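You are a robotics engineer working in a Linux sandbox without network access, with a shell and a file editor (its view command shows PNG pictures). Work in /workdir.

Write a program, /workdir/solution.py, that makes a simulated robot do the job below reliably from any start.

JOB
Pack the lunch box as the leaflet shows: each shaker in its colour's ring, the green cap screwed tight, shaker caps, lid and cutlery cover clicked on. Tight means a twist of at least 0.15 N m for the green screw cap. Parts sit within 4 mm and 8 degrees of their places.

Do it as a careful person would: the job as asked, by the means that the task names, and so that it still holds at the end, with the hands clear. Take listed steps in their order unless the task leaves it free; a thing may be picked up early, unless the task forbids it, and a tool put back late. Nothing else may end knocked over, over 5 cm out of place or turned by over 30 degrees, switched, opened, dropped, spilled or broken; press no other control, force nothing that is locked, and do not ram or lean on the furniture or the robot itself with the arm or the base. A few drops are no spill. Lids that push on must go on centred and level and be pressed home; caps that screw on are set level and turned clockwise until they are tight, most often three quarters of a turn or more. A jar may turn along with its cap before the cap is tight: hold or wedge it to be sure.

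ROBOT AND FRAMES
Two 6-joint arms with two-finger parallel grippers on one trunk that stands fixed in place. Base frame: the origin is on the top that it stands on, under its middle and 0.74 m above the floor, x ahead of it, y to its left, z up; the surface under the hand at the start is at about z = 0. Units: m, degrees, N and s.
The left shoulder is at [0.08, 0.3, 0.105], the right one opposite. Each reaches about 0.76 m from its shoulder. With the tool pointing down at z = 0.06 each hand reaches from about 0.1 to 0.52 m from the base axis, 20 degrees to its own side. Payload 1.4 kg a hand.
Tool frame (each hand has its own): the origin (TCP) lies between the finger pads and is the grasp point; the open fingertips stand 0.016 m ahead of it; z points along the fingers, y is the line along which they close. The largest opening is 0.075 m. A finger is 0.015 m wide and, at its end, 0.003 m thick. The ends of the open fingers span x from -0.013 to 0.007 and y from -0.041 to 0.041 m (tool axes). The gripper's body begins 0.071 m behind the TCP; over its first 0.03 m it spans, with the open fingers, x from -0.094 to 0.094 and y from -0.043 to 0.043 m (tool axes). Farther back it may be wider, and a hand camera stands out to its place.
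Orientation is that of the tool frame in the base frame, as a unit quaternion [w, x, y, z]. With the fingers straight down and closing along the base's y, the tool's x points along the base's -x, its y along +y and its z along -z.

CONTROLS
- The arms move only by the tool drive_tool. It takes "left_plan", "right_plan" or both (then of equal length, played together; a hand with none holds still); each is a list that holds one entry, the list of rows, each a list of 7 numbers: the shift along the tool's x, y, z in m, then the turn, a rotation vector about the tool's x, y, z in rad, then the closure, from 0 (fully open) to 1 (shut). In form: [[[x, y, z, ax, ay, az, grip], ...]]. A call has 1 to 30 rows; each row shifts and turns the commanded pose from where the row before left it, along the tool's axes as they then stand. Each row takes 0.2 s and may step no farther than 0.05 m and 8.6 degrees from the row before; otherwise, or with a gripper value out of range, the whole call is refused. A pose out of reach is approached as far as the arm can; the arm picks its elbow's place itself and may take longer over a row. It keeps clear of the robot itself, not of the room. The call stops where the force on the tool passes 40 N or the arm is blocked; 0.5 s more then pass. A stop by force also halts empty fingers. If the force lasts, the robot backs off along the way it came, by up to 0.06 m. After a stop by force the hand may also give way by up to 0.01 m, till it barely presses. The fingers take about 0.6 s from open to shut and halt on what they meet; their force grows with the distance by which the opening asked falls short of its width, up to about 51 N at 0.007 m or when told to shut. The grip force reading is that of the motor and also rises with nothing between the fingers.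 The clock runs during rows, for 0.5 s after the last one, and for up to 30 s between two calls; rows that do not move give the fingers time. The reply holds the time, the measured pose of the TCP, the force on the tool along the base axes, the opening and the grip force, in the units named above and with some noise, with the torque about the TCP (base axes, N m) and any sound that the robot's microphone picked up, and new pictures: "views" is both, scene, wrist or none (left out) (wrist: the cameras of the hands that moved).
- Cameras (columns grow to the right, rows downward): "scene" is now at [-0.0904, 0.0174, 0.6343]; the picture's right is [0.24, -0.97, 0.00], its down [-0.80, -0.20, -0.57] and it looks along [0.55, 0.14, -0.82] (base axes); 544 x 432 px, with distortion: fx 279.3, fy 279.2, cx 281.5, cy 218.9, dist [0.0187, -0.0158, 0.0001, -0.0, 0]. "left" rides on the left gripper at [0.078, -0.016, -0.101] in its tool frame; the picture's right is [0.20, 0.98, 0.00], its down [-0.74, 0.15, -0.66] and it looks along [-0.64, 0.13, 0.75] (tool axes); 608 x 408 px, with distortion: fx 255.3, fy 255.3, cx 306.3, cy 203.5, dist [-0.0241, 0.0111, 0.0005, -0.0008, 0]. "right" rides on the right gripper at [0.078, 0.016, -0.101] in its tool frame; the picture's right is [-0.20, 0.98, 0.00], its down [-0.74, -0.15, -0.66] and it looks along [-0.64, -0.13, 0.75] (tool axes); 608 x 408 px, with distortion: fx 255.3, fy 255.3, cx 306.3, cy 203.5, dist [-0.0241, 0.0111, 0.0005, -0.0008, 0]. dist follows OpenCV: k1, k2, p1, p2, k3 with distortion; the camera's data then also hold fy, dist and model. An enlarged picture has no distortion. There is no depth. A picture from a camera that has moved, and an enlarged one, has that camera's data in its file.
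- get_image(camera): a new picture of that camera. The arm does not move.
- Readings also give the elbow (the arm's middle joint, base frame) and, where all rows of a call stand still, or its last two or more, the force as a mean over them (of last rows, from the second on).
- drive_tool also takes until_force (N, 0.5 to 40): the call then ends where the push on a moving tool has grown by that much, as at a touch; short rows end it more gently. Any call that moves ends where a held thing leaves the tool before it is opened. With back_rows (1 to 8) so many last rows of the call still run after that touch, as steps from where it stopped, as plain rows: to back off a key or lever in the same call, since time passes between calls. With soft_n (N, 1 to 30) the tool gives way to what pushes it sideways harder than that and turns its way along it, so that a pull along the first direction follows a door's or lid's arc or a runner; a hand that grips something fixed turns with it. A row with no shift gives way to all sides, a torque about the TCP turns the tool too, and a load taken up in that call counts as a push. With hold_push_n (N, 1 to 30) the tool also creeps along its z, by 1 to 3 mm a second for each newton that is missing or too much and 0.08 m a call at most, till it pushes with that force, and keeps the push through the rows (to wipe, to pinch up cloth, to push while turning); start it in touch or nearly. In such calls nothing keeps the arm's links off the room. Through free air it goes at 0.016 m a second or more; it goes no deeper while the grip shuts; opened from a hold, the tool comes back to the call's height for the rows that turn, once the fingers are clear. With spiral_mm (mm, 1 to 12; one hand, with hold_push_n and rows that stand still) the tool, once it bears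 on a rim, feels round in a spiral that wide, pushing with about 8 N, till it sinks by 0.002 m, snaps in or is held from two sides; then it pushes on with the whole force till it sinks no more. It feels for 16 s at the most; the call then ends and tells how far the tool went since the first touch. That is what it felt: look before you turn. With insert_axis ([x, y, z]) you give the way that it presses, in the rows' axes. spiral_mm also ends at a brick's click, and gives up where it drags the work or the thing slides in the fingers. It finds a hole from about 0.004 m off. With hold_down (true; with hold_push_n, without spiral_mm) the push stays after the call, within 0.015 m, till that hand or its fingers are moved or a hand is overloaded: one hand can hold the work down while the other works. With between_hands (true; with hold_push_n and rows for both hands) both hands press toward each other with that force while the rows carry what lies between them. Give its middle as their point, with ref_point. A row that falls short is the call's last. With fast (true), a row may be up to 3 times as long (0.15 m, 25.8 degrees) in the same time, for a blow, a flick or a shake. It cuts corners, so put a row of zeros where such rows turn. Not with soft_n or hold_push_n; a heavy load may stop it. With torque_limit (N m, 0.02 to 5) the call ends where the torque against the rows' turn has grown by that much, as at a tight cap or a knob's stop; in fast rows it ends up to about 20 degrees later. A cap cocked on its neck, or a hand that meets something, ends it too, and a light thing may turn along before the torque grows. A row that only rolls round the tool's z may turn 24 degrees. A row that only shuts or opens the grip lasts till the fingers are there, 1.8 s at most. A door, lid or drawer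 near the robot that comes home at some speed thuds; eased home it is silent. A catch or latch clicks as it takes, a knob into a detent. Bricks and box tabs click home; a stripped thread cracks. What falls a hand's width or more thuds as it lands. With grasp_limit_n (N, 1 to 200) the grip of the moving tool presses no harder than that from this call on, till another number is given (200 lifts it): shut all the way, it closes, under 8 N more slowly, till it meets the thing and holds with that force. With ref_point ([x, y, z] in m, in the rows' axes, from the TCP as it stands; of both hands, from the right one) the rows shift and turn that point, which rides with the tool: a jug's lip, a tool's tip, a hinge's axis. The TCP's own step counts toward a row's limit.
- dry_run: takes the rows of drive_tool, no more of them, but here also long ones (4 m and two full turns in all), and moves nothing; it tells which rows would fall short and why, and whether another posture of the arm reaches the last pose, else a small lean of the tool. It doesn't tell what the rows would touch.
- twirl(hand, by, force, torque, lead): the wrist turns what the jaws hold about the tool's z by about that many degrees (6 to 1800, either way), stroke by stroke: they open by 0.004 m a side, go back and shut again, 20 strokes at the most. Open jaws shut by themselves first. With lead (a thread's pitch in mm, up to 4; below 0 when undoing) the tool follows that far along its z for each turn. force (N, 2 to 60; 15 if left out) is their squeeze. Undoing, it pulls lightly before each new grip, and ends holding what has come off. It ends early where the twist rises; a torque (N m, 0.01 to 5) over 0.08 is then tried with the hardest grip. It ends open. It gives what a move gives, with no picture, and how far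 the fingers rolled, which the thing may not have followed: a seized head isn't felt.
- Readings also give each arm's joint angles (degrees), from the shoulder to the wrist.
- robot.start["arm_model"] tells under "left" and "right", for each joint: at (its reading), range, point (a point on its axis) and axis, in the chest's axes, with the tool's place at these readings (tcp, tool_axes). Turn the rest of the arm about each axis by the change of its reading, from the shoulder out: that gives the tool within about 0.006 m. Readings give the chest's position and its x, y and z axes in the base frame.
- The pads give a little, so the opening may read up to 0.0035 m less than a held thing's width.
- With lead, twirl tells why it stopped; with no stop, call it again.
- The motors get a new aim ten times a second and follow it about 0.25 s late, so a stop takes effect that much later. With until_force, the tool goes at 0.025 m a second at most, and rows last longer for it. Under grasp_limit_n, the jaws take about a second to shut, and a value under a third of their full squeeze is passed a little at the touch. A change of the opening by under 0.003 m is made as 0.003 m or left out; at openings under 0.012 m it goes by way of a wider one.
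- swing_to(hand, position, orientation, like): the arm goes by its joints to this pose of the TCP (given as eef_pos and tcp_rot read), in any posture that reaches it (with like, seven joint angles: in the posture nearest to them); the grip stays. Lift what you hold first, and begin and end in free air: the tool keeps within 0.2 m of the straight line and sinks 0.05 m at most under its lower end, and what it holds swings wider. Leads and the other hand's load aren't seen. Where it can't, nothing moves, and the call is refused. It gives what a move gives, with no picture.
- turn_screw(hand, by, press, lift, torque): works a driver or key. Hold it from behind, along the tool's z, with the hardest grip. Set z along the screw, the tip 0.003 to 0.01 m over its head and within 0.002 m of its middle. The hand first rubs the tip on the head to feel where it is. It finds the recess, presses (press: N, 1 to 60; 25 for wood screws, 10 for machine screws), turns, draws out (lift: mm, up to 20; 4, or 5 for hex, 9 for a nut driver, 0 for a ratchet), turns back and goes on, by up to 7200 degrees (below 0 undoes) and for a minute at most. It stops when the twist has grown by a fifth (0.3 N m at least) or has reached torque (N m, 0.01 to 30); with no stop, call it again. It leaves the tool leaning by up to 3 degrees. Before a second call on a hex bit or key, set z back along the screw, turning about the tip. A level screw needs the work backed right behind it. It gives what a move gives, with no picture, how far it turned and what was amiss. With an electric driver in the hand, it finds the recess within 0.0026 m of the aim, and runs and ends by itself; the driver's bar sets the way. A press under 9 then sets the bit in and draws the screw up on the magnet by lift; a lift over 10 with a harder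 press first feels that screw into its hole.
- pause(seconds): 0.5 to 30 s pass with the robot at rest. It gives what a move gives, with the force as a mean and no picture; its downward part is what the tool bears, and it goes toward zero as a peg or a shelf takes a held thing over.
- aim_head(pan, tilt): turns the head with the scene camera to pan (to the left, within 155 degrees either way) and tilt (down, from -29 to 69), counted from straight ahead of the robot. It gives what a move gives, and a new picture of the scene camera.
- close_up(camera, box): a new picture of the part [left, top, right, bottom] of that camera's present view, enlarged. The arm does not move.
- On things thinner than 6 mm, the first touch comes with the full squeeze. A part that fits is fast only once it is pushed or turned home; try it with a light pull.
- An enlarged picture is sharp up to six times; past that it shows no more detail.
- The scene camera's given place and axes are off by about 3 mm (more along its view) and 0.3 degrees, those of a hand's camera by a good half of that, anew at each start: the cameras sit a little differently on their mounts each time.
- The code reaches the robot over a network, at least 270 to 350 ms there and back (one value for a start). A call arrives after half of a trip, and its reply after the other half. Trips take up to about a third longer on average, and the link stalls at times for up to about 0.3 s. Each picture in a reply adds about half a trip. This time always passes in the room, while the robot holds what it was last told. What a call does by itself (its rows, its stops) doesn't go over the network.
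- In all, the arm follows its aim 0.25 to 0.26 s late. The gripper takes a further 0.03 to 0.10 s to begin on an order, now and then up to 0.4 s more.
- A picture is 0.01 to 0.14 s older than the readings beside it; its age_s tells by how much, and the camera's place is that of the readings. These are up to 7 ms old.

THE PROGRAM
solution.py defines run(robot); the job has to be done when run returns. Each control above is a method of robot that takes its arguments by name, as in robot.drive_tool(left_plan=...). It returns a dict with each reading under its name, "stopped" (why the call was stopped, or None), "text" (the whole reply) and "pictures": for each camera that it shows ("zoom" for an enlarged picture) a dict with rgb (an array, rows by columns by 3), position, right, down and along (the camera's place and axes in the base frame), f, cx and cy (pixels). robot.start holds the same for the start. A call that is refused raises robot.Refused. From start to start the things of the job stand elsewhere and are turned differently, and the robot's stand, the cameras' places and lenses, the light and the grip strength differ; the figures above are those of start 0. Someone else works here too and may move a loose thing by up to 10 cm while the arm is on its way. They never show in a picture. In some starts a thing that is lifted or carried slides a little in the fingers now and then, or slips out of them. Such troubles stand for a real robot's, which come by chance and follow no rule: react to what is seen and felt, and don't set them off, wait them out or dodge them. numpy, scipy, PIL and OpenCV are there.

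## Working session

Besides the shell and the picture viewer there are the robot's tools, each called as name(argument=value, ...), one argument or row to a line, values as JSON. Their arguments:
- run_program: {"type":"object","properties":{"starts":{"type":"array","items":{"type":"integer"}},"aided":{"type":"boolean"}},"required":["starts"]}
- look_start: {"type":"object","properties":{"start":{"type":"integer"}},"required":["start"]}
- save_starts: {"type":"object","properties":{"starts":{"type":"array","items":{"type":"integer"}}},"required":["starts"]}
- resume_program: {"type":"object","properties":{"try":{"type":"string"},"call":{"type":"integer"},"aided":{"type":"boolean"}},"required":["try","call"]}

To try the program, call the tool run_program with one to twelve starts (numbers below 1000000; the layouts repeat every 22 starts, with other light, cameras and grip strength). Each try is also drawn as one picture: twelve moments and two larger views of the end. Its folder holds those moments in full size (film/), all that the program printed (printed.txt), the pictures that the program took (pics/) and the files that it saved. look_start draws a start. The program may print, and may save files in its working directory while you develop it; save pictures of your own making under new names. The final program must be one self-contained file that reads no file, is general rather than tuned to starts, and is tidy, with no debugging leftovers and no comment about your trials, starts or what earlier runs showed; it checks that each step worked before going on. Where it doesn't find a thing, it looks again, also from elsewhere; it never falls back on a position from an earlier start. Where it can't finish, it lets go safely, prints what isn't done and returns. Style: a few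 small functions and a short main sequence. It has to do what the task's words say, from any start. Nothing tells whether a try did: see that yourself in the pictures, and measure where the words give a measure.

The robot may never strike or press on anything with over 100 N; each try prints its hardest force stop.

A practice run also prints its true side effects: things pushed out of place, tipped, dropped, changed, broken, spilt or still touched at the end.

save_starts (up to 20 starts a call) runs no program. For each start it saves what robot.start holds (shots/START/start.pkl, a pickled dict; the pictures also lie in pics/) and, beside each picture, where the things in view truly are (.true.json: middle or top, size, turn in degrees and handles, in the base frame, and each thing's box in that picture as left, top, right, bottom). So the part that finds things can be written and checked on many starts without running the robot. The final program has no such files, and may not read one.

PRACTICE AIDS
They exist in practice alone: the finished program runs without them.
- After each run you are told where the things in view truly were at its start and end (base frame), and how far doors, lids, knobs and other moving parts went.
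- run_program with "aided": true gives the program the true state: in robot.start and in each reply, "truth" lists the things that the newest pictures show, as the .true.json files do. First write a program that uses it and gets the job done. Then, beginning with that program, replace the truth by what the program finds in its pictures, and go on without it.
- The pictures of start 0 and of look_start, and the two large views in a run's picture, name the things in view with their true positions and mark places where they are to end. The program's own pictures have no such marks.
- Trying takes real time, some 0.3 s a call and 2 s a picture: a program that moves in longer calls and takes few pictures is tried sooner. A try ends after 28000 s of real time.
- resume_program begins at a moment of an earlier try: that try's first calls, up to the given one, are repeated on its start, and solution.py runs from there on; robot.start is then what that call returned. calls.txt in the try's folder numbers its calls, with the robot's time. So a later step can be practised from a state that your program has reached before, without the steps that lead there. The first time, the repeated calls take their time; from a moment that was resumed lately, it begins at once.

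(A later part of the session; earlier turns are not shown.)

```bash
cd /workdir; sed -n 225,305p src/l_moves.py; cat src/c_parts.py
```

```text
        before = part.steady
        off = locate(scene, part, arm.look(part.hem if part.kind.radius < 70 else None))
        if off < 3:
            return part.steady @ inv(before) @ tool
    raise Trouble(f'the {part.name} does not keep its place')


def has(hold):
    """Whether the fingers feel something that fits a hold."""
    return hold.arm.clench > 0.7 and hold.arm.opening > max(hold.width - 4.5, 1.2)


def attach(scene, part, hold, tool):
    """Counts a part as held, by fingers that were to close at the pose `tool`."""
    miss = inv(hold.arm.pose) @ tool
    part.carrier, part.offset, part.hold, part.adrift = hold.arm, shift(miss[0, 3], 0, miss[2, 3]) @ inv(hold.grasp), hold, False
    if part.kind.thin:
        sight_along(scene, part)


def clasp(part, hold):
    """Shuts the fingers on a part. On a soft one they are sent no farther than its width, as a step begun in touch would
    bruise it. They pass that width by more or less, so they open and try again till they feel enough."""
    if not part.kind.soft:
        return hold.arm.grip(0, part.kind.force)
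    for count in range(13):
        hold.arm.grip(hold.width - 0.7 * max(count - 8, 0), part.kind.force)
        note('  clasp', count, round(hold.arm.opening, 1), hold.arm.clench)
        if hold.arm.clench > max((part.kind is FRITTATA) * (3 - 0.2 * count), 1.5):
            return
        hold.arm.grip(hold.gape + (3, 1, 0)[count % 3], part.kind.force)


def reach_down(part, arm, tool):
    """Lowers the open fingers round a part; anew if the joints jerk past the pose and the fingertips could catch what
    lies under the part. Gives whether they got there."""
    for up in (0, 1, 2):
        if up:
            arm.slide(shift(z=16) @ tool)
        short = arm.settle(shift(z=up) @ tool, part.kind.soft) + up
        arm.relax()
        if part.kind not in (TOMATO, *CUTLERY) or arm.pose[2, 3] > tool[2, 3] - 2.6:
            break
        note('  too deep', round(arm.pose[2, 3] - tool[2, 3], 1))
    return short < 4.5


def take(scene, part, hold):
    """Takes hold of a part where it lies."""
    arm = hold.arm
    part.failures.append((arm.hand, hold.tilt))
    tool = approach(scene, part, hold)
    if down := reach_down(part, arm, tool):
        clasp(part, hold)
    note('  grasp', part.name, twist(inv(tool) @ arm.pose).round(1), 'opening', round(arm.opening, 1), hold.width, arm.clench)
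    if not down or not has(hold) or arm.opening > hold.width + (4 if part.kind is FRITTATA else 2.5) + abs(hold.sway) / 2:
        arm.relax()
        arm.grip(max(hold.gape + 4, arm.opening))
        arm.slide(shift(z=headroom(scene, part, part.pose)) @ tool)
        raise Trouble(f'the fingers missed the {part.name}')
    part.failures.pop()
    part.origin = part.pose if part.fallen else level(part.pose)
    attach(scene, part, hold, tool)


def fetch(scene, part, hold):
    """Picks a part up and lifts it clear."""
    take(scene, part, hold)
    hold.arm.slide(shift(z=headroom(scene, part, part.pose)) @ hold.arm.tool(hold.arm.goal))
    if not has(hold):
        raise Trouble(f'the {part.name} has slipped out')


def let_go(scene, part, carrier=None):
    """Opens the fingers a little and draws them up."""
    arm = part.carrier
    arm.relax()
    part.put(part.pose, carrier)
    arm.grip(part.hold.gape, part.kind.force)
    arm.slide(shift(z=headroom(scene, part, part.pose)) @ arm.tool(arm.goal))

# ---------------------------------------------------------------- parts

# For each colour: its tint less that of the table's wood, and how much that varies.
COLOURS = {
    'wood': ((0, 0, 0), (0.45, 0.04, 0.06)),
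    'teal': ((-0.5, -0.85, 0.27), (0.6, 0.22, 0.08)),
    'white': ((0.25, -0.12, 0.21), (0.3, 0.04, 0.05)),
    'black': ((-1.3, -0.08, 0.17), (0.3, 0.1, 0.1)),
    'steel': ((-0.27, -0.11, 0.18), (0.2, 0.04, 0.05)),
    'green': ((-0.33, -0.55, -0.65), (0.4, 0.12, 0.2)),
    'orange': ((-0.29, 0.43, -0.58), (0.4, 0.08, 0.2)),
    'tomato': ((-0.33, 0.18, -1.2), (0.4, 0.06, 0.3)),
    'blue': ((-0.15, -0.62, 0.65), (0.4, 0.14, 0.12)),
    'yellow': ((-0.1, 0.02, -0.39), (0.3, 0.1, 0.11)),
    'amber': ((-0.69, 0.1, -0.6), (0.3, 0.05, 0.18)),
    'slate': ((-0.23, -0.21, 0.47), (0.35, 0.06, 0.06)),
    'walnut': ((-1.0, 0.18, -0.15), (0.3, 0.06, 0.08)),
    'oak': ((-0.4, 0.06, -0.12), (0.3, 0.05, 0.08)),
    'robot': ((-1.2, -0.1, 0.2), (0.4, 0.1, 0.1)),
}
LIGHT = 5  # A grip under so many newtons is one for soft food.


class Kind:
    """A kind of thing, with its origin under its middle and x along its length.

    It looks the same after a turn by `period` (0: round). The first `telling` solids are those to search for, in
    steps of `step`, at the height `foot`; a find needs that `merit`. Each of the `holds` is a heading, a place along
    and across it, and the width there; the fingers cover the heights `pads` and close with `force`."""

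    def __init__(self, solids, period, step, telling=1, merit=0.45, foot=0, holds=(), pads=(0, 0), force=50):
        self.solids, self.period, self.step, self.merit, self.foot = solids, period, step, merit, foot
        self.holds, self.pads, self.force, self.soft = holds, pads, force, force < LIGHT
        self.rims = [(solid.colour, *solid.rim(32 // telling)) for solid in solids[:telling]]
        self.hem = np.concatenate([np.c_[places, spans[:, k]] for _, places, _, spans in self.rims for k in (0, 1)])
        self.points = np.concatenate([solid.points for solid in solids])
        self.radius, (self.half, _, self.height) = norm(self.points[:, :2], axis=1).max(), self.points.max(0)
        length, width, _ = np.ptp(self.points, axis=0)
        self.thin, self.long, self.small = width < 5, 5 < width < length / 1.9, self.radius < 55
        self.toppled = shift(z=self.half) @ turn(y=90) @ shift(z=-self.height / 2)

    @cached_property
    def on_side(self):
        """The kind of thing that this one is when it has toppled."""
        return Kind([Solid(solid.colour, carried(self.toppled, solid.points)) for solid in self.solids], 360, 3, len(self.solids))


def ring(colour, bore, x):
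    """A ring on the box's floor, with its lead-in."""
    return [Solid(colour, drum(bore + 3, FLOOR, 11.1, x, ROW), drum(bore, FLOOR, 11.1, x, ROW)),
            Solid(colour, drum(bore + 3, 11.1, 13.3, x, ROW), lathe([(bore, 11.1), (bore + 2.8, 13.3)], x, ROW))]


def slot(angle, wall):
    """The two ribs on a wall of the box that take a divider."""
    profile = ((2, FLOOR), (5, FLOOR), (2, 35.5), (5, 39.5), (4.2, 39.5))
    ribs = ([(x, side * y, z) for x in (wall - 5, wall) for y, z in profile] for side in (-1, 1))
    return [Solid('teal', carried(turn(z=angle), rib)) for rib in ribs]


def shaker(colour):
    solids = [Solid(colour, drum(10, 0, 35.5)), Solid('steel', lathe([(8.1, 35.5), (8.1, 40.5), (7, 42.7)]))]
    return Kind(solids, 0, 2.5, 2, holds=[(0, 0, 0, 20)], pads=(19, 35), force=25)


def shaker_cap(colour):
    body = Solid(colour, lathe([(11.9, 0), (11.9, 11.2), (7, 12)]))
    return Kind([body], 0, 2.5, merit=0.57, holds=[(0, 0, 0, 23.8)], pads=(1.5, 11))


def cutlery(colour, head):
    solids = [Solid(colour, rounded(93, 10.2, 0, 8, 2.8, -21)), Solid(colour, head)]
    return Kind(solids, 360, 3, 2, merit=0.52, foot=12, holds=[(0, -5, 0, 10), (180, 5, 0, 10)], pads=(2, 8), force=25)


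def divider(length, notch, place):
    """It is held toward one end, so that the hand's camera sees that end."""
    solids = [Solid('white', np.r_[block(length, 3, 2, 34), block(length - 4, 3, 0, 36)], block(4, 3, notch, notch + 18))]
    return Kind(solids, 180, 5, foot=6, holds=[(0, place, 0, 3)], pads=(18, 36))


FLOOR, ROW = 3.6, 35.75
POT_X, SALT_X, PEPPER_X, SEATS_X = 28.6, 66.6, 95.3, (88.7, 22.9, 55.8)
BOX = Kind([Solid('teal', block(226, 146, 0, 42), block(220, 140, FLOOR, 42)),
            *ring('white', 10.75, SALT_X), *ring('black', 10.75, PEPPER_X), *ring('teal', 20.75, POT_X),
            *slot(0, 110), *slot(90, 70), *slot(180, 110), *slot(270, 70),
            *(Solid('teal', drum(11, FLOOR, 5.5, x, -ROW), drum(8, FLOOR, 5.5, x, -ROW)) for x in SEATS_X)], 360, 9,
           holds=[(angle, 25, across, 3) for angle, across in ((0, 71.5), (0, -71.5), (180, 71.5), (180, -71.5))], pads=(26, 42))
LID = Kind([Solid('teal', block(233.5, 153.5, 0, 25)),
            Solid('teal', np.r_[block(149.5, 55.5, 25, 35.8), block(145.3, 51.3, 38, 38)], block(144.5, 50.5, 25, 38)),
            Solid('teal', block(144.5, 2.6, 25, 34.3))], 180, 9, holds=[(0, 0, 0, 55.5)], pads=(27, 38))
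COVER = Kind([Solid('white', block(157, 62.6, 0, 9)), Solid('white', block(48.5, 11.4, 9, 20))], 180, 5,
             holds=[(0, 0, 0, 12), (90, 0, 0, 50)], pads=(10.5, 20))
LONG_DIVIDER, SHORT_DIVIDER = divider(219, 18, -55), divider(139, 0, -24)
ICE_PACK = Kind([Solid('blue', rounded(92, 46, 0, 36, 5.7))], 180, 5, holds=[(0, 0, 0, 46)], pads=(19, 33), force=25)
FRITTATA = Kind([Solid('yellow', rounded(42.6, 42.6, 0, 30, 2.7))], 90, 4, holds=[(0, 0, 0, 43)], pads=(13, 28), force=3)
TOMATO = Kind([Solid('tomato', globe(12.3) + (0, 0, 12))], 0, 2.5, holds=[(0, 0, 0, 24)], pads=(8.5, 18), force=3)
POT = Kind([Solid('amber', drum(20, 0, 34)), Solid('white', lathe([(17.2, 34), (17.2, 42.7), (16, 44)]), drum(14, 34, 44))],
           0, 2.5, 2, holds=[(0, 0, 0, 40)], pads=(18, 34), force=15)
SALT, PEPPER, WHITE_CAP, BLACK_CAP = shaker('white'), shaker('black'), shaker_cap('white'), shaker_cap('black')
GREEN_CAP = Kind([Solid('green', lathe([(21.2, 0), (21.2, 11.9), (18.5, 15.5)]))], 0, 3, holds=[(0, 0, 0, 43)], pads=(1.5, 12))
SPOON = cutlery('green', lathe([(6, 0.2), (10, 8)]) * (2.24, 1, 1) + (46, 0, 0))
FORK = cutlery('orange', np.r_[block(31.5, 20, 2.5, 5.5, 51.75), block(1, 9, 2.5, 5.5, 25.5)])
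CUTLERY = (SPOON, FORK)

LEAFLET = Kind([Solid('teal', carried(turn(y=30), block(0.6, 94.5, 13, 75, -0.3, -150))),
                Solid('white', [(x, y, z) for x, z in ((0, 0), (151, 262), (186, 0)) for y in (-213, 213)])], 360, 8)
BOARD = Kind([Solid('walnut', block(240, 226, 0, 10)), Solid('yellow', block(214, 200, 10, 40))], 180, 9, merit=0.2)
TRAY = Kind([Solid('slate', block(146, 62, 0, 6))], 180, 6)
DISH = Kind([Solid('white', block(163, 46, 0, 6))], 180, 5)
RACK = Kind([Solid('oak', block(100, 15, 0, 19, 0, y)) for y in (-31, -13, 13, 31)], 180, 5)
REST = Kind([Solid('oak', block(10, 86, 0, 12, x)) for x in (-42, 42)], 180, 5)
RACKED = Kind([Solid('white', block(219, 3, 6, 42, 0, 22)), Solid('white', block(139, 3, 6, 42, 0, -22)), *RACK.solids], 360, 5, 2)

THINGS = {'leaflet': LEAFLET, 'box': BOX, 'lid': LID, 'cover': COVER, 'rack': RACK, 'long divider': LONG_DIVIDER,
          'short divider': SHORT_DIVIDER, 'board': BOARD, 'tray': TRAY, 'dish': DISH, 'ice pack': ICE_PACK,
          'pot': POT, 'frittata 1': FRITTATA, 'frittata 2': FRITTATA, 'tomato 1': TOMATO, 'tomato 2': TOMATO,
          'tomato 3': TOMATO, 'salt shaker': SALT, 'pepper shaker': PEPPER, 'green cap': GREEN_CAP, 'white cap': WHITE_CAP,
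          'black cap': BLACK_CAP, 'spoon': SPOON, 'fork': FORK, 'rest': REST}
```

```bash
cd /workdir; cat src/d_fit.py src/f_search.py; cat src/k_plan.py
```

```text
# ---------------------------------------------------------------- pictures and outline fitting

TINT_AXES = np.float32([[1 / 3, 1 / 3, 1 / 3], [1, -1, 0], [0, -1, 1]])


def tints(rgb):
    """Log brightness, log red over green and log blue over green: light and exposure only add to these."""
    return np.log(np.float32(rgb) + 6) @ TINT_AXES.T


class View:
    """A picture without distortion, with its camera's pose and what of the robot may hide things in it."""

    def __init__(self, picture):
        self.focal = np.array([picture['f'], picture.get('fy', picture['f'])])
        self.centre = np.array([picture['cx'], picture['cy']])
        self.lens = np.array([[self.focal[0], 0, self.centre[0]], [0, self.focal[1], self.centre[1]], [0, 0, 1]])
        self.rgb = picture['rgb']
        if picture.get('dist') is not None:
            self.rgb = cv2.undistort(self.rgb, self.lens, np.array(picture['dist'], float))
        self.size = np.array(self.rgb.shape[1::-1])
        self.smooth = cv2.GaussianBlur(np.float32(self.rgb), (0, 0), 0.7)
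        axes = Rotation.from_matrix(np.c_[picture['right'], picture['down'], picture['along']])
        self.pose = pose(1000 * np.array(picture['position']), axes.as_rotvec(degrees=True))
        self.screens, self._likeness = [], {}

    @cached_property
    def tint(self):
        """The picture's tints less that of the table, which is found as the one that explains most wood and paper."""
        whole = tints(self.smooth)
        ground = self.at_height(np.mgrid[:self.size[1]:8, :self.size[0]:8].transpose(1, 2, 0)[..., ::-1], 0)
        near = norm(ground - (250, 150, 0), axis=2) < 800
        tint = whole[::8, ::8][near | (near.mean() < 0.1)]
        guesses = np.mgrid[0.02:0.33:0.02, -0.5:-0.19:0.02].reshape(2, -1).T
        bare, paper = (cdist(guesses + offset, tint[:, 1:]) < 0.05 for offset in ((0, 0), (-0.1, 0.19)))
        best = ((bare.sum(1) + 0.8 * paper.sum(1) + 20) * np.exp(-50 * ((guesses - (0.18, -0.33)) ** 2).sum(1))).argmax()
        wood = np.r_[np.median(tint[:, 0]) + 0.3, guesses[best]]
        near = tint[(norm(tint[:, 1:] - wood[1:], axis=1) < 0.06) & (tint[:, 0] > wood[0] - 1)]
        return whole - np.float32(np.median(near, 0) if len(near) > 100 else wood)

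    def likeness(self, colour):
        """A picture of how well each pixel matches a colour, from 0 to 100."""
        if colour not in self._likeness:
            tint, spread = np.float32(COLOURS[colour])
            off = cv2.transform(np.square((self.tint - tint) / spread), np.ones((1, 3)))
            self._likeness[colour] = np.int16(100 / (1 + (off / 6) ** 3))
        return self._likeness[colour]

    def shows(self, colour, points):
        """How well the picture matches a colour at rows of points, from 0 to 1; -1 outside the picture."""
        local = cv2.transform(np.float32(points), self.lens @ inv(self.pose)[:3])
        depth = np.maximum(local[..., 2], 1e-3)
        found = cv2.remap(self.likeness(colour), local[..., 0] / depth, local[..., 1] / depth, cv2.INTER_NEAREST, borderValue=-100)
        return found / np.float32(100)

    @property
    def eye(self):
        return self.pose[:3, 3]

    def pixels(self, points):
        local = carried(inv(self.pose), points)
        return local[..., :2] / np.maximum(local[..., 2:], 1e-3) * self.focal + self.centre

    def rays(self, pixels):
        flat = (np.asarray(pixels, float) - self.centre) / self.focal
        rays = np.concatenate([flat, np.ones_like(flat[..., :1])], -1) @ self.pose[:3, :3].T
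        return rays / norm(rays, axis=-1, keepdims=True)

    def at_height(self, pixels, z):
        rays = self.rays(pixels)
        return self.eye + rays * (z - self.eye[2]) / np.minimum(rays[..., 2:], -1e-3)

    def inside(self, pixels, margin=4):
        return ((pixels > margin) & (pixels < self.size - 1 - margin)).all(-1)

    def hidden(self, points):
        ways = np.reshape(points, (-1, 3)) - self.eye
        return cast(self.screens, self.eye, ways / norm(ways, axis=1, keepdims=True))[0] < norm(ways, axis=1)

    def crop(self, points):
        """The box in the picture to enlarge for these points."""
        pixels = np.clip(self.pixels(points), 0, self.size)
        half = self.size * np.clip((np.ptp(pixels, axis=0) + 24) / self.size, 1 / 6, 1).max() / 2
        middle = np.clip((pixels.min(0) + pixels.max(0)) / 2, half, self.size - half)
        return [int(edge) for edge in np.r_[middle - half, middle + half]]

    def sample(self, pixels):
        pixels = np.float32(pixels)
        return cv2.remap(self.smooth, pixels[..., 0], pixels[..., 1], cv2.INTER_LINEAR, borderMode=cv2.BORDER_REPLICATE)


class Outline:
    """The points on a body's edges that a view should show, and the change of colour expected across each."""

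    def __init__(self, view, solids, at, others=(), most=500):
        self.view = view
        points, along = self._edge_points(solids, at, most)
        pixels = view.pixels(carried(at, points))
        across = (view.pixels(carried(at, points + 0.1 * along)) - pixels)[:, ::-1] * (1, -1)
        across /= norm(across, axis=1, keepdims=True) + 1e-9
        depth = norm(carried(at, points) - view.eye, axis=1)
        gap = np.maximum(1.5, 0.4 * view.focal[0] / depth)[:, None]
        rays = view.rays(np.r_[pixels - gap * across, pixels, pixels + gap * across])
        traced = cast([(solids, at), *others, *view.screens], view.eye, rays)
        reach, colour, normal = (np.array(np.split(part, 3)) for part in traced)
        reach = np.minimum(reach, 1e4)
        seam = (colour[0] == colour[2]) & ((normal[0] * normal[2]).sum(1) > 0.95) & (abs(reach[0] - reach[2]) < 4)
        keep = (reach[1] > depth - 1.5) & ~seam & (colour != 'robot').all(0)
        self.points, self.across, self.origin = points[keep], across[keep], pixels[keep]
        self.change = np.array([np.subtract(COLOURS[b][0], COLOURS[a][0]) for a, b in colour[::2, keep].T]).reshape(-1, 3)
        self.change[:, 0] = np.sign(self.change[:, 0]) * np.maximum(abs(self.change[:, 0]) - 0.7, 0) / 2
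        self.coloured = norm(self.change, axis=1) > 0.1

    def _edge_points(self, solids, at, most):
        view, eye = self.view, carried(inv(at), self.view.eye)
        start, end, first, second = np.concatenate([solid.edges for solid in solids]).transpose(1, 0, 2)
        horizon = ((start - eye) * first).sum(1) * ((start - eye) * second).sum(1) < 0
        keep = horizon | ((first * second).sum(1) < 0.8)
        start, way = start[keep], (end - start)[keep]
        length = np.r_[0, norm(way, axis=1).cumsum()]
        mark = np.linspace(0, length[-1], 8 * most + 2)[1:-1]
        edge = np.searchsorted(length, mark) - 1
        along = way[edge] / norm(way[edge], axis=1, keepdims=True)
        points = start[edge] + along * (mark - length[edge])[:, None]
        shown = np.flatnonzero(view.inside(view.pixels(carried(at, points))))
        apart = 2.5 * norm(eye) / view.focal[0] / (mark[1] - mark[0])
        shown = shown[::int(max(len(shown) / most, apart, 0.5) + 0.5)]
        return points[shown], along[shown]

    def search(self, span):
        """Looks across each edge point. Gives the offsets (pixels) and strengths of the likely edges there."""
        pitch = max(1.0, span / 16)
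        steps = np.arange(-np.ceil(span / pitch) - 4, np.ceil(span / pitch) + 5) * pitch
        line = self.origin[:, None] + steps[:, None] * self.across[:, None]
        side = self.across[:, None, ::-1] * (1.2, -1.2)
        colours = (self.view.sample(line) + self.view.sample(line + side) + self.view.sample(line - side)) / 3
        profile = tints(colours)
        slope, contrast = (norm(values[:, 4:-2] - values[:, 2:-4], axis=2) for values in (colours, profile))
        before, peak, after = slope[:, :-2], slope[:, 1:-1], slope[:, 2:]
        offset = steps[4:-4] + pitch * np.clip((after - before) / (2 * (2 * peak - before - after) + 1e-6), -0.5, 0.5)
        strength = ((peak >= before) & (peak > after)) * (1 - 1 / (1 + (contrast[:, 1:-1] / 0.07) ** 2))
        step = (profile[:, 6:-2] + profile[:, 7:-1] - profile[:, 2:-6] - profile[:, 1:-7]) / 2
        match = np.einsum('psc,pc->ps', step, self.change) / ((self.change ** 2).sum(1, keepdims=True) + 1e-6)
        return offset, strength * np.where(self.coloured[:, None], np.clip(2.5 * match - 0.2, 0.03, 1), 0.5)

    def misses(self, at):
        """How far each point lies across its edge from where the search began, and how that goes with the pose."""
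        tried = [at] + [at @ pose(d[:3], d[3:]) for d in 0.01 * np.eye(6)]
        across = ((self.view.pixels([carried(t, self.points) for t in tried]) - self.origin) * self.across).sum(2)
        return across[0], (across[1:] - across[0]).T / 0.01


class Fit:
    """Fits a body's pose to its edges in some views.

    `loose` says how far the body may have shifted and turned from the guess, about the pose `pivot` if one is
    given, and `span` how far to look for edges. `score` is the share of colour edges that the pictures bear out,
    `doubt` what is left uncertain."""

    def __init__(self, views, solids, guess, loose, span, others=(), pivot=None, most=500):
        self.guess, self.pose = guess, guess
        self.score, self.count, self.doubt = 0.0, 0, np.maximum(loose, 1e-3)
        lever = np.eye(4) if pivot is None else inv(pivot) @ guess
        seen = np.array([twist(lever @ pose(d[:3], d[3:]) @ inv(lever)) for d in 0.01 * np.eye(6)]) / 0.01 / self.doubt
        self.prior = seen @ seen.T
        for wide in (span, span / 2.5, span / 8):
            self.outlines = [Outline(view, solids, self.pose, others, most) for view in views]
            self.outlines = [outline for outline in self.outlines if len(outline.points) > 5]
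            if not self.outlines:
                return
            scales = [self._scale(outline) for outline in self.outlines]
            found = [outline.search(max(wide * s, 4)) for outline, s in zip(self.outlines, scales)]
            for window in wide * np.array([0.6, 0.4, 0.28, 0.2]):
                self._step(found, scales, window, wide == span)
        self._rate(found, scales)

    def _scale(self, outline):
        """Pixels to the millimetre."""
        return outline.view.focal[0] / np.median(norm(carried(self.pose, outline.points) - outline.view.eye, axis=1))

    def _step(self, found, scales, within, coarse):
        weight = self.prior
        pull = -weight @ twist(inv(self.guess) @ self.pose)
        for outline, (offset, strength), scale in zip(self.outlines, found, scales):
            now, slope = outline.misses(self.pose)
            miss, window = offset - now[:, None], max(within * scale, 0.9)
            belief = strength * np.exp(-0.5 * (miss / window) ** 2)
            belief *= np.where(outline.coloured, 1, 0.3 if coarse else 1)[:, None] / (belief.sum(1, keepdims=True) + 0.15)
            trust = min(30 / len(now), 1) / max(min(window, 2.5), 0.25 * scale) ** 2
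            weight = weight + trust * slope.T @ (slope * belief.sum(1, keepdims=True))
            pull = pull + trust * slope.T @ (belief * miss).sum(1)
        step = np.linalg.solve(weight, pull)
        self.pose, self.doubt = self.pose @ pose(step[:3], step[3:]), np.sqrt(np.diag(inv(weight)))

    def _rate(self, found, scales):
        borne, coloured = [], []
        for outline, (offset, strength), scale in zip(self.outlines, found, scales):
            close = abs(offset - outline.misses(self.pose)[0][:, None]) < max(1.3, 0.7 * scale)
            borne.append(np.minimum((strength * close).max(1) / 0.4, 1))
            coloured.append(outline.coloured)
        borne, coloured = np.concatenate(borne), np.concatenate(coloured)
        self.count = len(borne)
        self.score = np.average(borne, weights=np.where(coloured, 1, 0.15))
# ---------------------------------------------------------------- finding things

def within_reach(points):
    return (np.hypot(points[:, 0] - 60, abs(points[:, 1]) - 300) < 780) & (points[:, 0] > -130)


def vacant(bodies, points):
    """Which points lie outside the hulls of all these bodies."""
    return np.all([(carried(inv(at), points) @ solid.planes[0][:, :3].T + solid.planes[0][:, 3]).max(-1) > 4
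                   for solids, at in [*bodies, (STAND, np.eye(4))] for solid in solids], 0)


def rim_match(view, kind, places, z, gap, stride=1):
    """For places (x, y, heading): how well the picture has the kind's colours a gap inside its outline and not outside."""
    angle = np.radians(places[:, 2])
    spin, middle = np.complex64(np.exp(1j * angle))[:, None], np.complex64(places[:, :2] @ (1, 1j))[:, None]
    pixel = np.hypot(abs(middle - complex(*view.eye[:2])), view.eye[2]) / view.focal[0]
    gap, steps = np.float32(np.maximum(gap, np.minimum(3.5 * pixel, 6))), []
    for colour, points, normals, spans in kind.rims:
        points, normals = (np.complex64(part[::stride] @ (1, 1j)) * spin for part in (points, normals))
        points += middle
        far_side = ((points - complex(*view.eye[:2])) * normals.conj()).real > 0
        heights = np.where(far_side, *np.float32(z + spans[::stride, ::-1].T))
        probes = (points + way * normals for way in (-gap, gap))
        inner, outer = (view.shows(colour, cv2.merge([probe.real, probe.imag, heights])) for probe in probes)
        steps.append(np.where(np.minimum(inner, outer) < 0, 0.2, inner * (1 - 0.9 * outer)))
    return np.hstack(steps).mean(1)


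def candidates(view, kind, z, around, radius, count, taken):
    """The best few places of a kind in one picture, each as its match and its pose."""
    stride = max(1, int(0.6 * kind.step * view.focal[0] / norm(view.eye - np.r_[around[:2], 0])))
    coloured = cv2.dilate(view.likeness(kind.rims[0][0])[::stride, ::stride], np.ones((5, 5))) > 50
    spots = view.at_height(np.argwhere(coloured)[:, ::-1] * stride, z + kind.rims[0][3].mean())
    spots[:, :2] = (spots[:, :2] / kind.step).round() * kind.step
    near = (norm(spots[:, :2] - around[:2], axis=1) < radius + kind.radius) & within_reach(spots)
    spots = np.unique(spots[near].round(2), axis=0)
    spots = spots[~view.hidden(spots)]
    if not len(spots):
        return []
    middle = kind.rims[0][1].mean(0)
    headings = np.arange(0, max(kind.period, 1), np.degrees(1.4 * kind.step / norm(kind.rims[0][1] - middle, axis=1).max()))
    offsets = np.array([np.r_[-turn(z=angle)[:2, :2] @ middle, angle] for angle in headings])
    places = (spots[:, None] * (1, 1, 0) + offsets).reshape(-1, 3)
    for stride, kept in ((4, 1500), (1, 300)):
        batches = np.array_split(places, len(places) // 20000 + 1)
        match = np.concatenate([rim_match(view, kind, batch, z, kind.step, stride) for batch in batches])
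        if stride == 1:
            match *= vacant(taken, places * (1, 1, 0) + (0, 0, z + 6))
        best = np.argsort(-match)[:kept]
        places, match = places[best], match[best]
    found = []
    for value, (x, y, angle) in zip(match, places):
        if value > 0.25 and len(found) < count and all(norm(at[:2, 3] - (x, y)) > 5 * kind.step for _, at in found):
            found.append((value, pose((x, y, z), (0, 0, angle))))
    return found


def search(views, kind, z, around, radius, taken=()):
    """The likely poses of a kind of thing at a height, near a point and outside some bodies. Each comes with its merit
    and the view that shows it; the best is the first."""
    rough = [(value, at, view) for view in views for value, at in candidates(view, kind, z, around, radius, 4, taken)]
    tried, fitted = [], []
    for _, at, view in sorted(rough, key=lambda item: -item[0]):
        if len(tried) == 12 or sum(apart(at, other) < 4 * kind.step for other in tried) > 3:
            continue
        tried.append(at)
        for guess in (at, at @ turn(z=180)) if kind.period == 360 else (at,):
            loose = (2 * kind.step, 2 * kind.step, 0, 0, 0, 6 if kind.period else 0)
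            fit = Fit([view], kind.solids, guess, loose, 2 * kind.step, most=250)
            place = np.r_[fit.pose[:2, 3], heading(fit.pose[:, 0])]
            match = rim_match(view, kind, place[None], z, 1 + 0.4 * kind.step)[0]
            if norm(place[:2] - around[:2]) < radius and vacant(taken, carried(fit.pose, 0.6 * kind.hem + (0, 0, 6))).all():
                fitted.append((np.sqrt(match * fit.score), fit.pose, view))
    return sorted(fitted, key=lambda item: -item[0])
# ---------------------------------------------------------------- choosing how to hold things

# `grasp` is the tool's pose in the thing's frame. It leans by `tilt` along the jaws and by `sway` across them.
Hold = namedtuple('Hold', 'arm grasp width gape tilt sway')
STROKE = 30


def holds(scene, part, tilts=(0, 12, -12, 24, -24, 35, -35, 45, -45, -55), sways=None):
    """The ways to hold a part, each with its cost. A ball takes any lean, anything else is set askew by a sway."""
    (low, high), ball = part.kind.pads, part.kind is TOMATO
    for tilt, sway in product(tilts, sways or ((0, 13, -13) if ball else (0,))):
        axes = turn(y=-tilt) @ DOWN
        x, _, z = carried(axes, PAD).T
        middle = x[z - z.min() < high - low].mean()
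        if part.fallen:  # The fingertips have to stay above the table.
            middle = max(middle, x.max() + 2 - part.kind.half) if tilt > 0 else min(middle, x.min() - 2 + part.kind.half)
        pad = pose((0, 0, (low + high) / 2), (sway, 0, 0)) @ shift(-middle, 0, (low - high) / 2 - z.min())
        for (angle, along, across, width), arm in product(part.kind.holds, scene.arms):
            cost = (tilt / 15) ** 2 + (sway / (15 if ball else 7)) ** 2 + 5 * part.failures.count((arm.hand, tilt))
            gape = width + 5 + (0 if ball else abs(sway) / 2)
            yield cost, Hold(arm, turn(z=angle) @ shift(along, across) @ pad @ axes, width, gape, tilt, sway)


def headroom(scene, part, at):
    """How far a part has to rise from a pose to be clear over all that is near."""
    near = [other for other in scene.parts.values() if other is not part and other.known and other.kind is not LEAFLET
            and apart(other.pose, at) < other.kind.radius + part.kind.radius + 20]
    tops = [other.pose[2, 3] + other.kind.height + 10 - at[2, 3] for other in near]
    return max(*tops, part.kind.height - part.kind.pads[0] + 18, 30)


def way_in(kind):
    """The poses, from its target, that a part goes through. A divider dips its near end in and pushes the box along by
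    it, which leaves room for the far end."""
    return [shift(-kind.half - out, 0, up) @ turn(y=-np.degrees(dip / kind.half)) @ shift(kind.half)
            for out, up, dip in ((-6, 43.4, 12), (3.5, 29, 12), (8, 28, 1), (3, 6, 0)) if kind.thin]


def strain(part, hold, joints):
    """The cost of pressing a part on in a posture. The robot stops where the command leads the tool by about 140 mm,
    or where the command meets its guard."""
    hand, aim = hold.arm.hand, joints + hold.arm.lead(joints, 30)
    give = norm((tool_at(hand, aim) - tool_at(hand, joints))[:3, 3])
    slanting = (not part.kind.period) * (hold.tilt / 11) ** 2
    return np.clip(give - 100, 0, 50) ** 2 / 60 + np.clip(5 - crowding(aim, hold.width), 0, 30) + slanting


def stance(scene, part, at, hold):
    """Of the tool poses for a hold on a part at a pose, the best: its cost and the pose."""
    rise = headroom(scene, part, at)
    pressed = part.kind in (BLACK_CAP, WHITE_CAP, GREEN_CAP, LID, COVER) and at[2, 3] > 25
    extras = [turn(z=-STROKE), turn(z=STROKE)] if part.kind is GREEN_CAP and pressed else way_in(part.kind)[:2]
    options = []
    for spin in np.arange(0, 360, part.kind.period or 15):
        tool = at @ turn(z=spin) @ hold.grasp
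        if ease(scene, hold.arm, tool, hold.gape) > 1:
            tools = [shift(z=up) @ tool for up in (0, 8, 20, rise)] + [at @ turn(z=spin) @ extra @ hold.grasp for extra in extras]
            spare = min(ease(scene, hold.arm, each, hold.gape) for each in (tool, *tools[3:]))
            if spare > 1:
                joints = hold.arm.solve(tool)
                cramped = max(2 - spare / 5, 0) ** 2 + max(4 - spare, 0) ** 2
                options.append((cramped + (joints[5] / 150) ** 2 + (pressed and strain(part, hold, joints)), tools))
    if not options:
        return np.inf, None
    costs, tools = (np.array(column) for column in zip(*options))
    gaps = room(scene, np.concatenate(tools), *hand_points(hold.arm.hand, hold.gape), part).reshape(len(tools), -1).min(1)
    costs += np.maximum(8 - gaps, 0) ** 2 / 6 + np.maximum(1.5 - gaps, 0) ** 2 * 5
    costs += (part.kind in CUTLERY and at[2, 3] > 50) * (hold.tilt / 7) ** 2  # Its tray takes an exact hand.
    return costs.min(), tools[costs.argmin(), 0]


def rated(scene, part, at, options):
    """Pairs of cost and hold, with the cost of a stance at a pose added; the best first."""
    options = [(cost + stance(scene, part, at, hold)[0], hold) for cost, hold in options]
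    return sorted((option for option in options if option[0] < 100), key=lambda option: option[0])


def free_spots(scene, part):
    """The poses on the table where a part would lie well clear of all others."""
    spots = np.array([pose((x, y, 0), (0, 0, angle)) for x in range(100, 520, 20) for y in range(-460, 720, 20)
                      for angle in np.arange(0, part.kind.period or 1, 30)])
    outline = part.kind.hem[:len(part.kind.hem) // 2]
    spots = spots[[scene.beyond(carried(spot, outline)).max() < 20 for spot in spots]]
    points = np.concatenate([outline * (share, share, 0) + (0, 0, 17) for share in (1, 0.65, 0.25)])
    gaps = [room(scene, batch, points, np.full(len(points), 16), part) for batch in np.array_split(spots, len(spots) // 100)]
    return spots[np.concatenate(gaps) > 0]


def stretch(arm, points, least, most):
    """How far some points lie nearer to an arm or farther from it than is handy."""
    distance = norm(points[..., :2] - foot(arm.hand)[:2], axis=-1)
    return np.maximum(least - distance, 0) + np.maximum(distance - most, 0)


def turn_round(scene, part):
    """A hold from above on a fallen part, and a spot to lay it on with its top toward that arm, which can then stand it up."""
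    spots = free_spots(scene, part)
    for _, hold in rated(scene, part, part.pose, holds(scene, part, (60, -70, 75, 90, -90, 105, -110, 125, -125)))[:3]:
        awkward = stretch(hold.arm, spots[:, :3, 3], 370, 430) + 0.1 * norm(spots[:, :2, 3] - part.pose[:2, 3], axis=1)
        for spot, veer in product(spots[np.argsort(awkward)[:40:4]], (0, 40, -40, 80, -80)):
            spot = spot @ turn(z=heading(foot(hold.arm.hand) - spot[:3, 3]) + veer) @ part.kind.toppled
            if stance(scene, part, spot, hold)[0] < 8 and rated(scene, part, spot, holds(scene, part, (45, -45))):
                return hold, spot
    return None, None


def plan(scene, part, target):
    """How to take a part to a target: the hold, if there is one, and the spot where it first has to be put down for
    another, if any."""
    takes, gives = (rated(scene, part, at, holds(scene, part)) for at in (part.steady, target))
    if not gives:
        raise Trouble(f'no hand can get at the place of the {part.name}')
    best = [(cost, hold, None) for cost, hold in rated(scene, part, target, takes)[:1]] or [(np.inf, None, None)]
    if part.fallen and (not takes or takes[0][0] > 40):
        return turn_round(scene, part)
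    if not takes and not part.kind.thin and part.kind not in (LID, COVER):
        takes = rated(scene, part, part.steady, holds(scene, part, sways=(14, -14, 26, -26)))
    if not takes:
        return None, None
    if best[0][0] > takes[0][0] + gives[0][0] + 8 and not part.kind.thin:
        spots = free_spots(scene, part)
        awkward = sum(stretch(each[0][1].arm, spots[:, :3, 3], 250, 370) for each in (takes, gives))
        for count, spot in enumerate(spots[np.argsort(awkward + 0.05 * norm(spots[:, :2, 3] - target[:2, 3], axis=1))[:1200:4]]):
            if count >= 15 and min(option[0] for option in best) < takes[0][0] + gives[0][0] + 18 + count / 3:
                break
            if (first := rated(scene, part, spot, takes[:4])) and (second := rated(scene, part, spot, gives[:4])):
                best.append((first[0][0] + second[0][0] + 8, first[0][1], spot))
    cost, hold, spot = min(best, key=lambda option: option[0])
    note('plan', part.name, round(cost, 1), hold and (hold.arm.hand, hold.tilt + hold.sway / 100), None if spot is None else twist(spot)[[0, 1, 5]].round(), round(takes[0][0], 1), round(gives[0][0], 1))
    return hold, spot
```

```bash
cd /workdir; cat tmp/tone.py; cat src/b_solids.py; sed -n 300,345p src/l_moves.py
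```

```text
import sys; sys.path.insert(0,'/workdir/dev')
from lib import *
import re
def tone(view,kind,at):
    pixels=np.mgrid[4:view.size[0]:8,4:view.size[1]:8].reshape(2,-1).T
    _,colour,normal=cast([(kind.solids,at)],view.eye,view.rays(pixels))
    on=pixels[colour==kind.solids[0].colour]
    t=view.tint[on[:,1],on[:,0],0]
    raw=tints(view.smooth)[on[:,1],on[:,0],0]
    return np.percentile(t,[25,50,75]),np.median(raw),len(on)
out=[]
for d in sorted(sum((glob.glob('/workdir/runs/%s_*'%r) for r in sys.argv[2:]),[])):
    if not os.path.exists(d+'/log.pkl'): continue
    L=pickle.load(open(d+'/log.pkl','rb')); P=[c for c in L if c[1] in('get_image','close_up','aim_head')]
    F=sorted(glob.glob(d+'/pics/*.png'),key=lambda f:int(os.path.basename(f).split('_')[0]))[-len(P):]
    seen=set()
    if len(F)<len(P): continue
    for l in open(d+'/log.txt'):
        m=re.match(r'--- (pepper shaker|salt shaker|black cap|white cap) # (\d+)',l)
        if not m or m[1] in seen: continue
        seen.add(m[1]); k=THINGS[m[1]]
        K=[i for i,c in enumerate(P) if c[0]>int(m[2]) and c[1]=='close_up' and c[2]['camera']!='scene']
        if not K: continue
        v=View(load_pic(F[K[0]])); at=shift(*v.at_height(v.size/2,k.height/2)[:2],0)
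        f=Fit([v],k.solids,at,(5,5,8,2,2,0),8)
        t=tone(v,k,f.pose); out.append((m[1],F[K[0]],f.score,*t))
pickle.dump(out,open(sys.argv[1],'wb'))
# ---------------------------------------------------------------- solids

def block(length, width, low, high, x=0.0, y=0.0):
    return np.array([(x + i * length / 2, y + j * width / 2, z) for i in (-1, 1) for j in (-1, 1) for z in (low, high)])


def lathe(profile, x=0.0, y=0.0, sides=24):
    """The points of a round body, from pairs of radius and height."""
    angle = np.arange(sides) * 2 * np.pi / sides
    return np.vstack([np.c_[x + r * np.cos(angle), y + r * np.sin(angle), np.full(sides, z)] for r, z in profile])


def drum(radius, low, high, x=0.0, y=0.0):
    return lathe([(radius, low), (radius, high)], x, y)


def globe(radius):
    return lathe([(radius * np.cos(a), radius * np.sin(a)) for a in np.radians(np.arange(-81, 82, 18))], sides=20)


def rounded(length, width, low, high, radius, x=0.0, y=0.0):
    """A block with all edges rounded."""
    corners = block(length - 2 * radius, width - 2 * radius, low + radius, high - radius, x, y)
    bulge = lathe([(radius * np.cos(a), radius * np.sin(a)) for a in np.radians([-90, -60, -30, 0, 30, 60, 90])], sides=12)
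    return (corners[:, None] + bulge).reshape(-1, 3)


class Solid:
    """A convex body of one colour, less a convex hollow that opens where it meets the body's faces."""

    def __init__(self, colour, points, hollow=None):
        self.colour = colour
        self.points = np.asarray(points, float)
        self.middle = (self.points.min(0) + self.points.max(0)) / 2
        self.radius = norm(self.points - self.middle, axis=1).max()
        hulls = [ConvexHull(p) for p in (points, hollow) if p is not None]
        self.planes = [np.unique(hull.equations.round(5), axis=0) for hull in hulls]
        self.edges = np.concatenate([self._edges(hull) for hull in hulls])
        if hollow is not None:
            outer, inner = self.planes
            self.planes[1] = inner[norm(inner[:, None] - outer, axis=2).min(1) > 1e-3]

    @staticmethod
    def _edges(hull):
        """For each edge: its two ends and the normals of its two faces."""
        face, corner = np.nonzero(hull.neighbors > np.arange(len(hull.neighbors))[:, None])
        ends = [hull.points[hull.simplices[face, (corner + k) % 3]] for k in (1, 2)]
        normals = [hull.equations[face, :3], hull.equations[hull.neighbors[face, corner], :3]]
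        return np.stack(ends + normals, 1)[(normals[0] * normals[1]).sum(1) < 0.9999]

    @staticmethod
    def _span(planes, eye, rays):
        """Where rays enter and leave a convex hull, and the faces there."""
        slope = rays @ planes[:, :3].T
        reach = -(planes[:, :3] @ eye + planes[:, 3]) / np.where(slope == 0, 1e-12, slope)
        enter, leave = np.where(slope < 0, reach, -np.inf), np.where(slope >= 0, reach, np.inf)
        return enter.max(1), leave.min(1), planes[enter.argmax(1), :3], -planes[leave.argmin(1), :3]

    def hit(self, eye, rays):
        """How far unit rays go to this solid (infinite where they miss it), and its normal there."""
        depth, normal = np.full(len(rays), np.inf), np.zeros((len(rays), 3))
        way = self.middle - eye
        near = way @ way - (rays @ way) ** 2 < self.radius ** 2
        if near.any():
            enter, leave, facing, _ = self._span(self.planes[0], eye, rays[near])
            if len(self.planes) > 1:
                first, last, _, inner = self._span(self.planes[1], eye, rays[near])
                through = (first <= enter + 0.01) & (last > enter)
                enter, facing = np.where(through, last, enter), np.where(through[:, None], inner, facing)
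            depth[near], normal[near] = np.where((enter < leave - 0.01) & (enter > 0), enter, np.inf), facing
        return depth, normal

    def distance(self, points):
        """How far points lie outside this solid, at the least."""
        outside = [(points @ planes[:, :3].T + planes[:, 3]).max(-1) for planes in self.planes]
        return outside[0] if len(outside) == 1 else np.maximum(outside[0], -outside[1])

    def rim(self, count):
        """Points round the footprint: their places, their outward normals, and the solid's bottom and top there."""
        corners = self.points[ConvexHull(self.points[:, :2]).vertices, :2]
        sides = np.roll(corners, -1, 0) - corners
        lengths = norm(sides, axis=1)
        ends = np.sqrt(lengths).cumsum()
        mark = (np.arange(count) + 0.5) * ends[-1] / count
        side = np.searchsorted(ends, mark)
        places = corners[side] + sides[side] * (1 - (ends[side] - mark) / np.sqrt(lengths[side]))[:, None]
        normals = sides[side, ::-1] * (1, -1) / lengths[side, None]
        spans = [self._span(self.planes[0], np.r_[point, 0], np.array([[0, 0, 1.0]]))[:2] for point in places - 1.2 * normals]
        return places, normals, np.array(spans)[..., 0]


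def cast(bodies, eye, rays):
    """Traces unit rays to bodies (pairs of solids and pose). Gives depth, colour name and normal for each ray."""
    depth, colour, normal = np.full(len(rays), np.inf), np.full(len(rays), 'wood', 'U8'), np.zeros((len(rays), 3))
    for solids, at in bodies:
        own_eye, own_rays = carried(inv(at), eye), rays @ at[:3, :3]
        for solid in solids:
            reach, facing = solid.hit(own_eye, own_rays)
            nearer = reach < depth
            depth[nearer], colour[nearer], normal[nearer] = reach[nearer], solid.colour, facing[nearer] @ at[:3, :3].T
    return depth, colour, normal


def clearance(points, margins, bodies):
    """For each set of points: how far all of them keep from the table and from the bodies, beyond their margins.
    Those with a small margin, such as the fingertips, may go right down to the table."""
    gaps = points[..., 2] - margins + 8 * (margins < 5)
    low, high = (points - margins[:, None]).min((0, 1)) - 20, (points + margins[:, None]).max((0, 1)) + 20
    for solids, at in bodies:
        for solid in solids:
            corners = carried(at, solid.points)
            if (corners.min(0) > high).any() or (corners.max(0) < low).any():
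                continue
            near = ((points - carried(at, solid.middle)) ** 2).sum(-1) < (solid.radius + margins + 20) ** 2
            if near.any():
                apart = solid.distance(carried(inv(at), points[near])) - np.broadcast_to(margins, near.shape)[near]
                gaps[near] = np.minimum(gaps[near], apart)
    return np.minimum(gaps.min(-1), 20)
    arm = part.carrier
    arm.relax()
    part.put(part.pose, carrier)
    arm.grip(part.hold.gape, part.kind.force)
    arm.slide(shift(z=headroom(scene, part, part.pose)) @ arm.tool(arm.goal))


def set_down(scene, part, spot):
    """Puts a held part down."""
    arm = part.carrier
    tool, above = poise(scene, part, spot, part.hold)
    travel(scene, arm, above, 0.8 if part.kind.thin else np.inf)
    if not part.hold.sway and not part.kind.thin:
        check_hold(scene, part)
    tool = tool @ inv(part.hold.grasp) @ inv(part.offset)
    arm.settle(tool, part.kind.soft)
    let_go(scene, part)
    part.put(spot if part.fallen else level(part.pose, spot[2, 3]))
    part.doubt = 3


def regrip(scene, part):
    """Stands a divider that has slid in the fingers on the table, which sets it level, and takes it anew, at a height
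    that the fingertips feel from the table."""
    arm, hold = part.carrier, part.hold
    spots = sorted(free_spots(scene, part), key=lambda spot: stretch(arm, spot[:3, 3], 290, 390) + 0.1 * apart(spot, part.pose))
    if not spots:
        raise Trouble(f'there is no room to take the {part.name} anew')
    tool, _ = poise(scene, part, min(spots[:40], key=lambda spot: stance(scene, part, spot, hold)[0]), hold)
    note('  regrip', twist(tool @ inv(hold.grasp)).round())
    arm.slide(shift(z=35) @ arm.tool(arm.goal))
    down = tool @ inv(hold.grasp) @ shift(x=slid(part)) @ hold.grasp
    travel(scene, arm, shift(z=85) @ down)
    arm.settle(shift(z=-8) @ down)
    arm.press(8)
    arm.relax()
    tool = level(part.pose, 0) @ hold.grasp
    arm.grip(13)
    tool = shift(z=arm.settle(shift(z=-30) @ tool) - 30 + part.kind.pads[0] - 0.5) @ tool
    note('  table', (tool @ inv(hold.grasp))[2, 3].round(1))
    arm.relax()
    arm.slide(shift(z=6) @ tool, 4)
    arm.settle(tool)
    arm.grip(0, part.kind.force)
    if not has(hold):
        raise Trouble(f'the {part.name} has fallen over')
```

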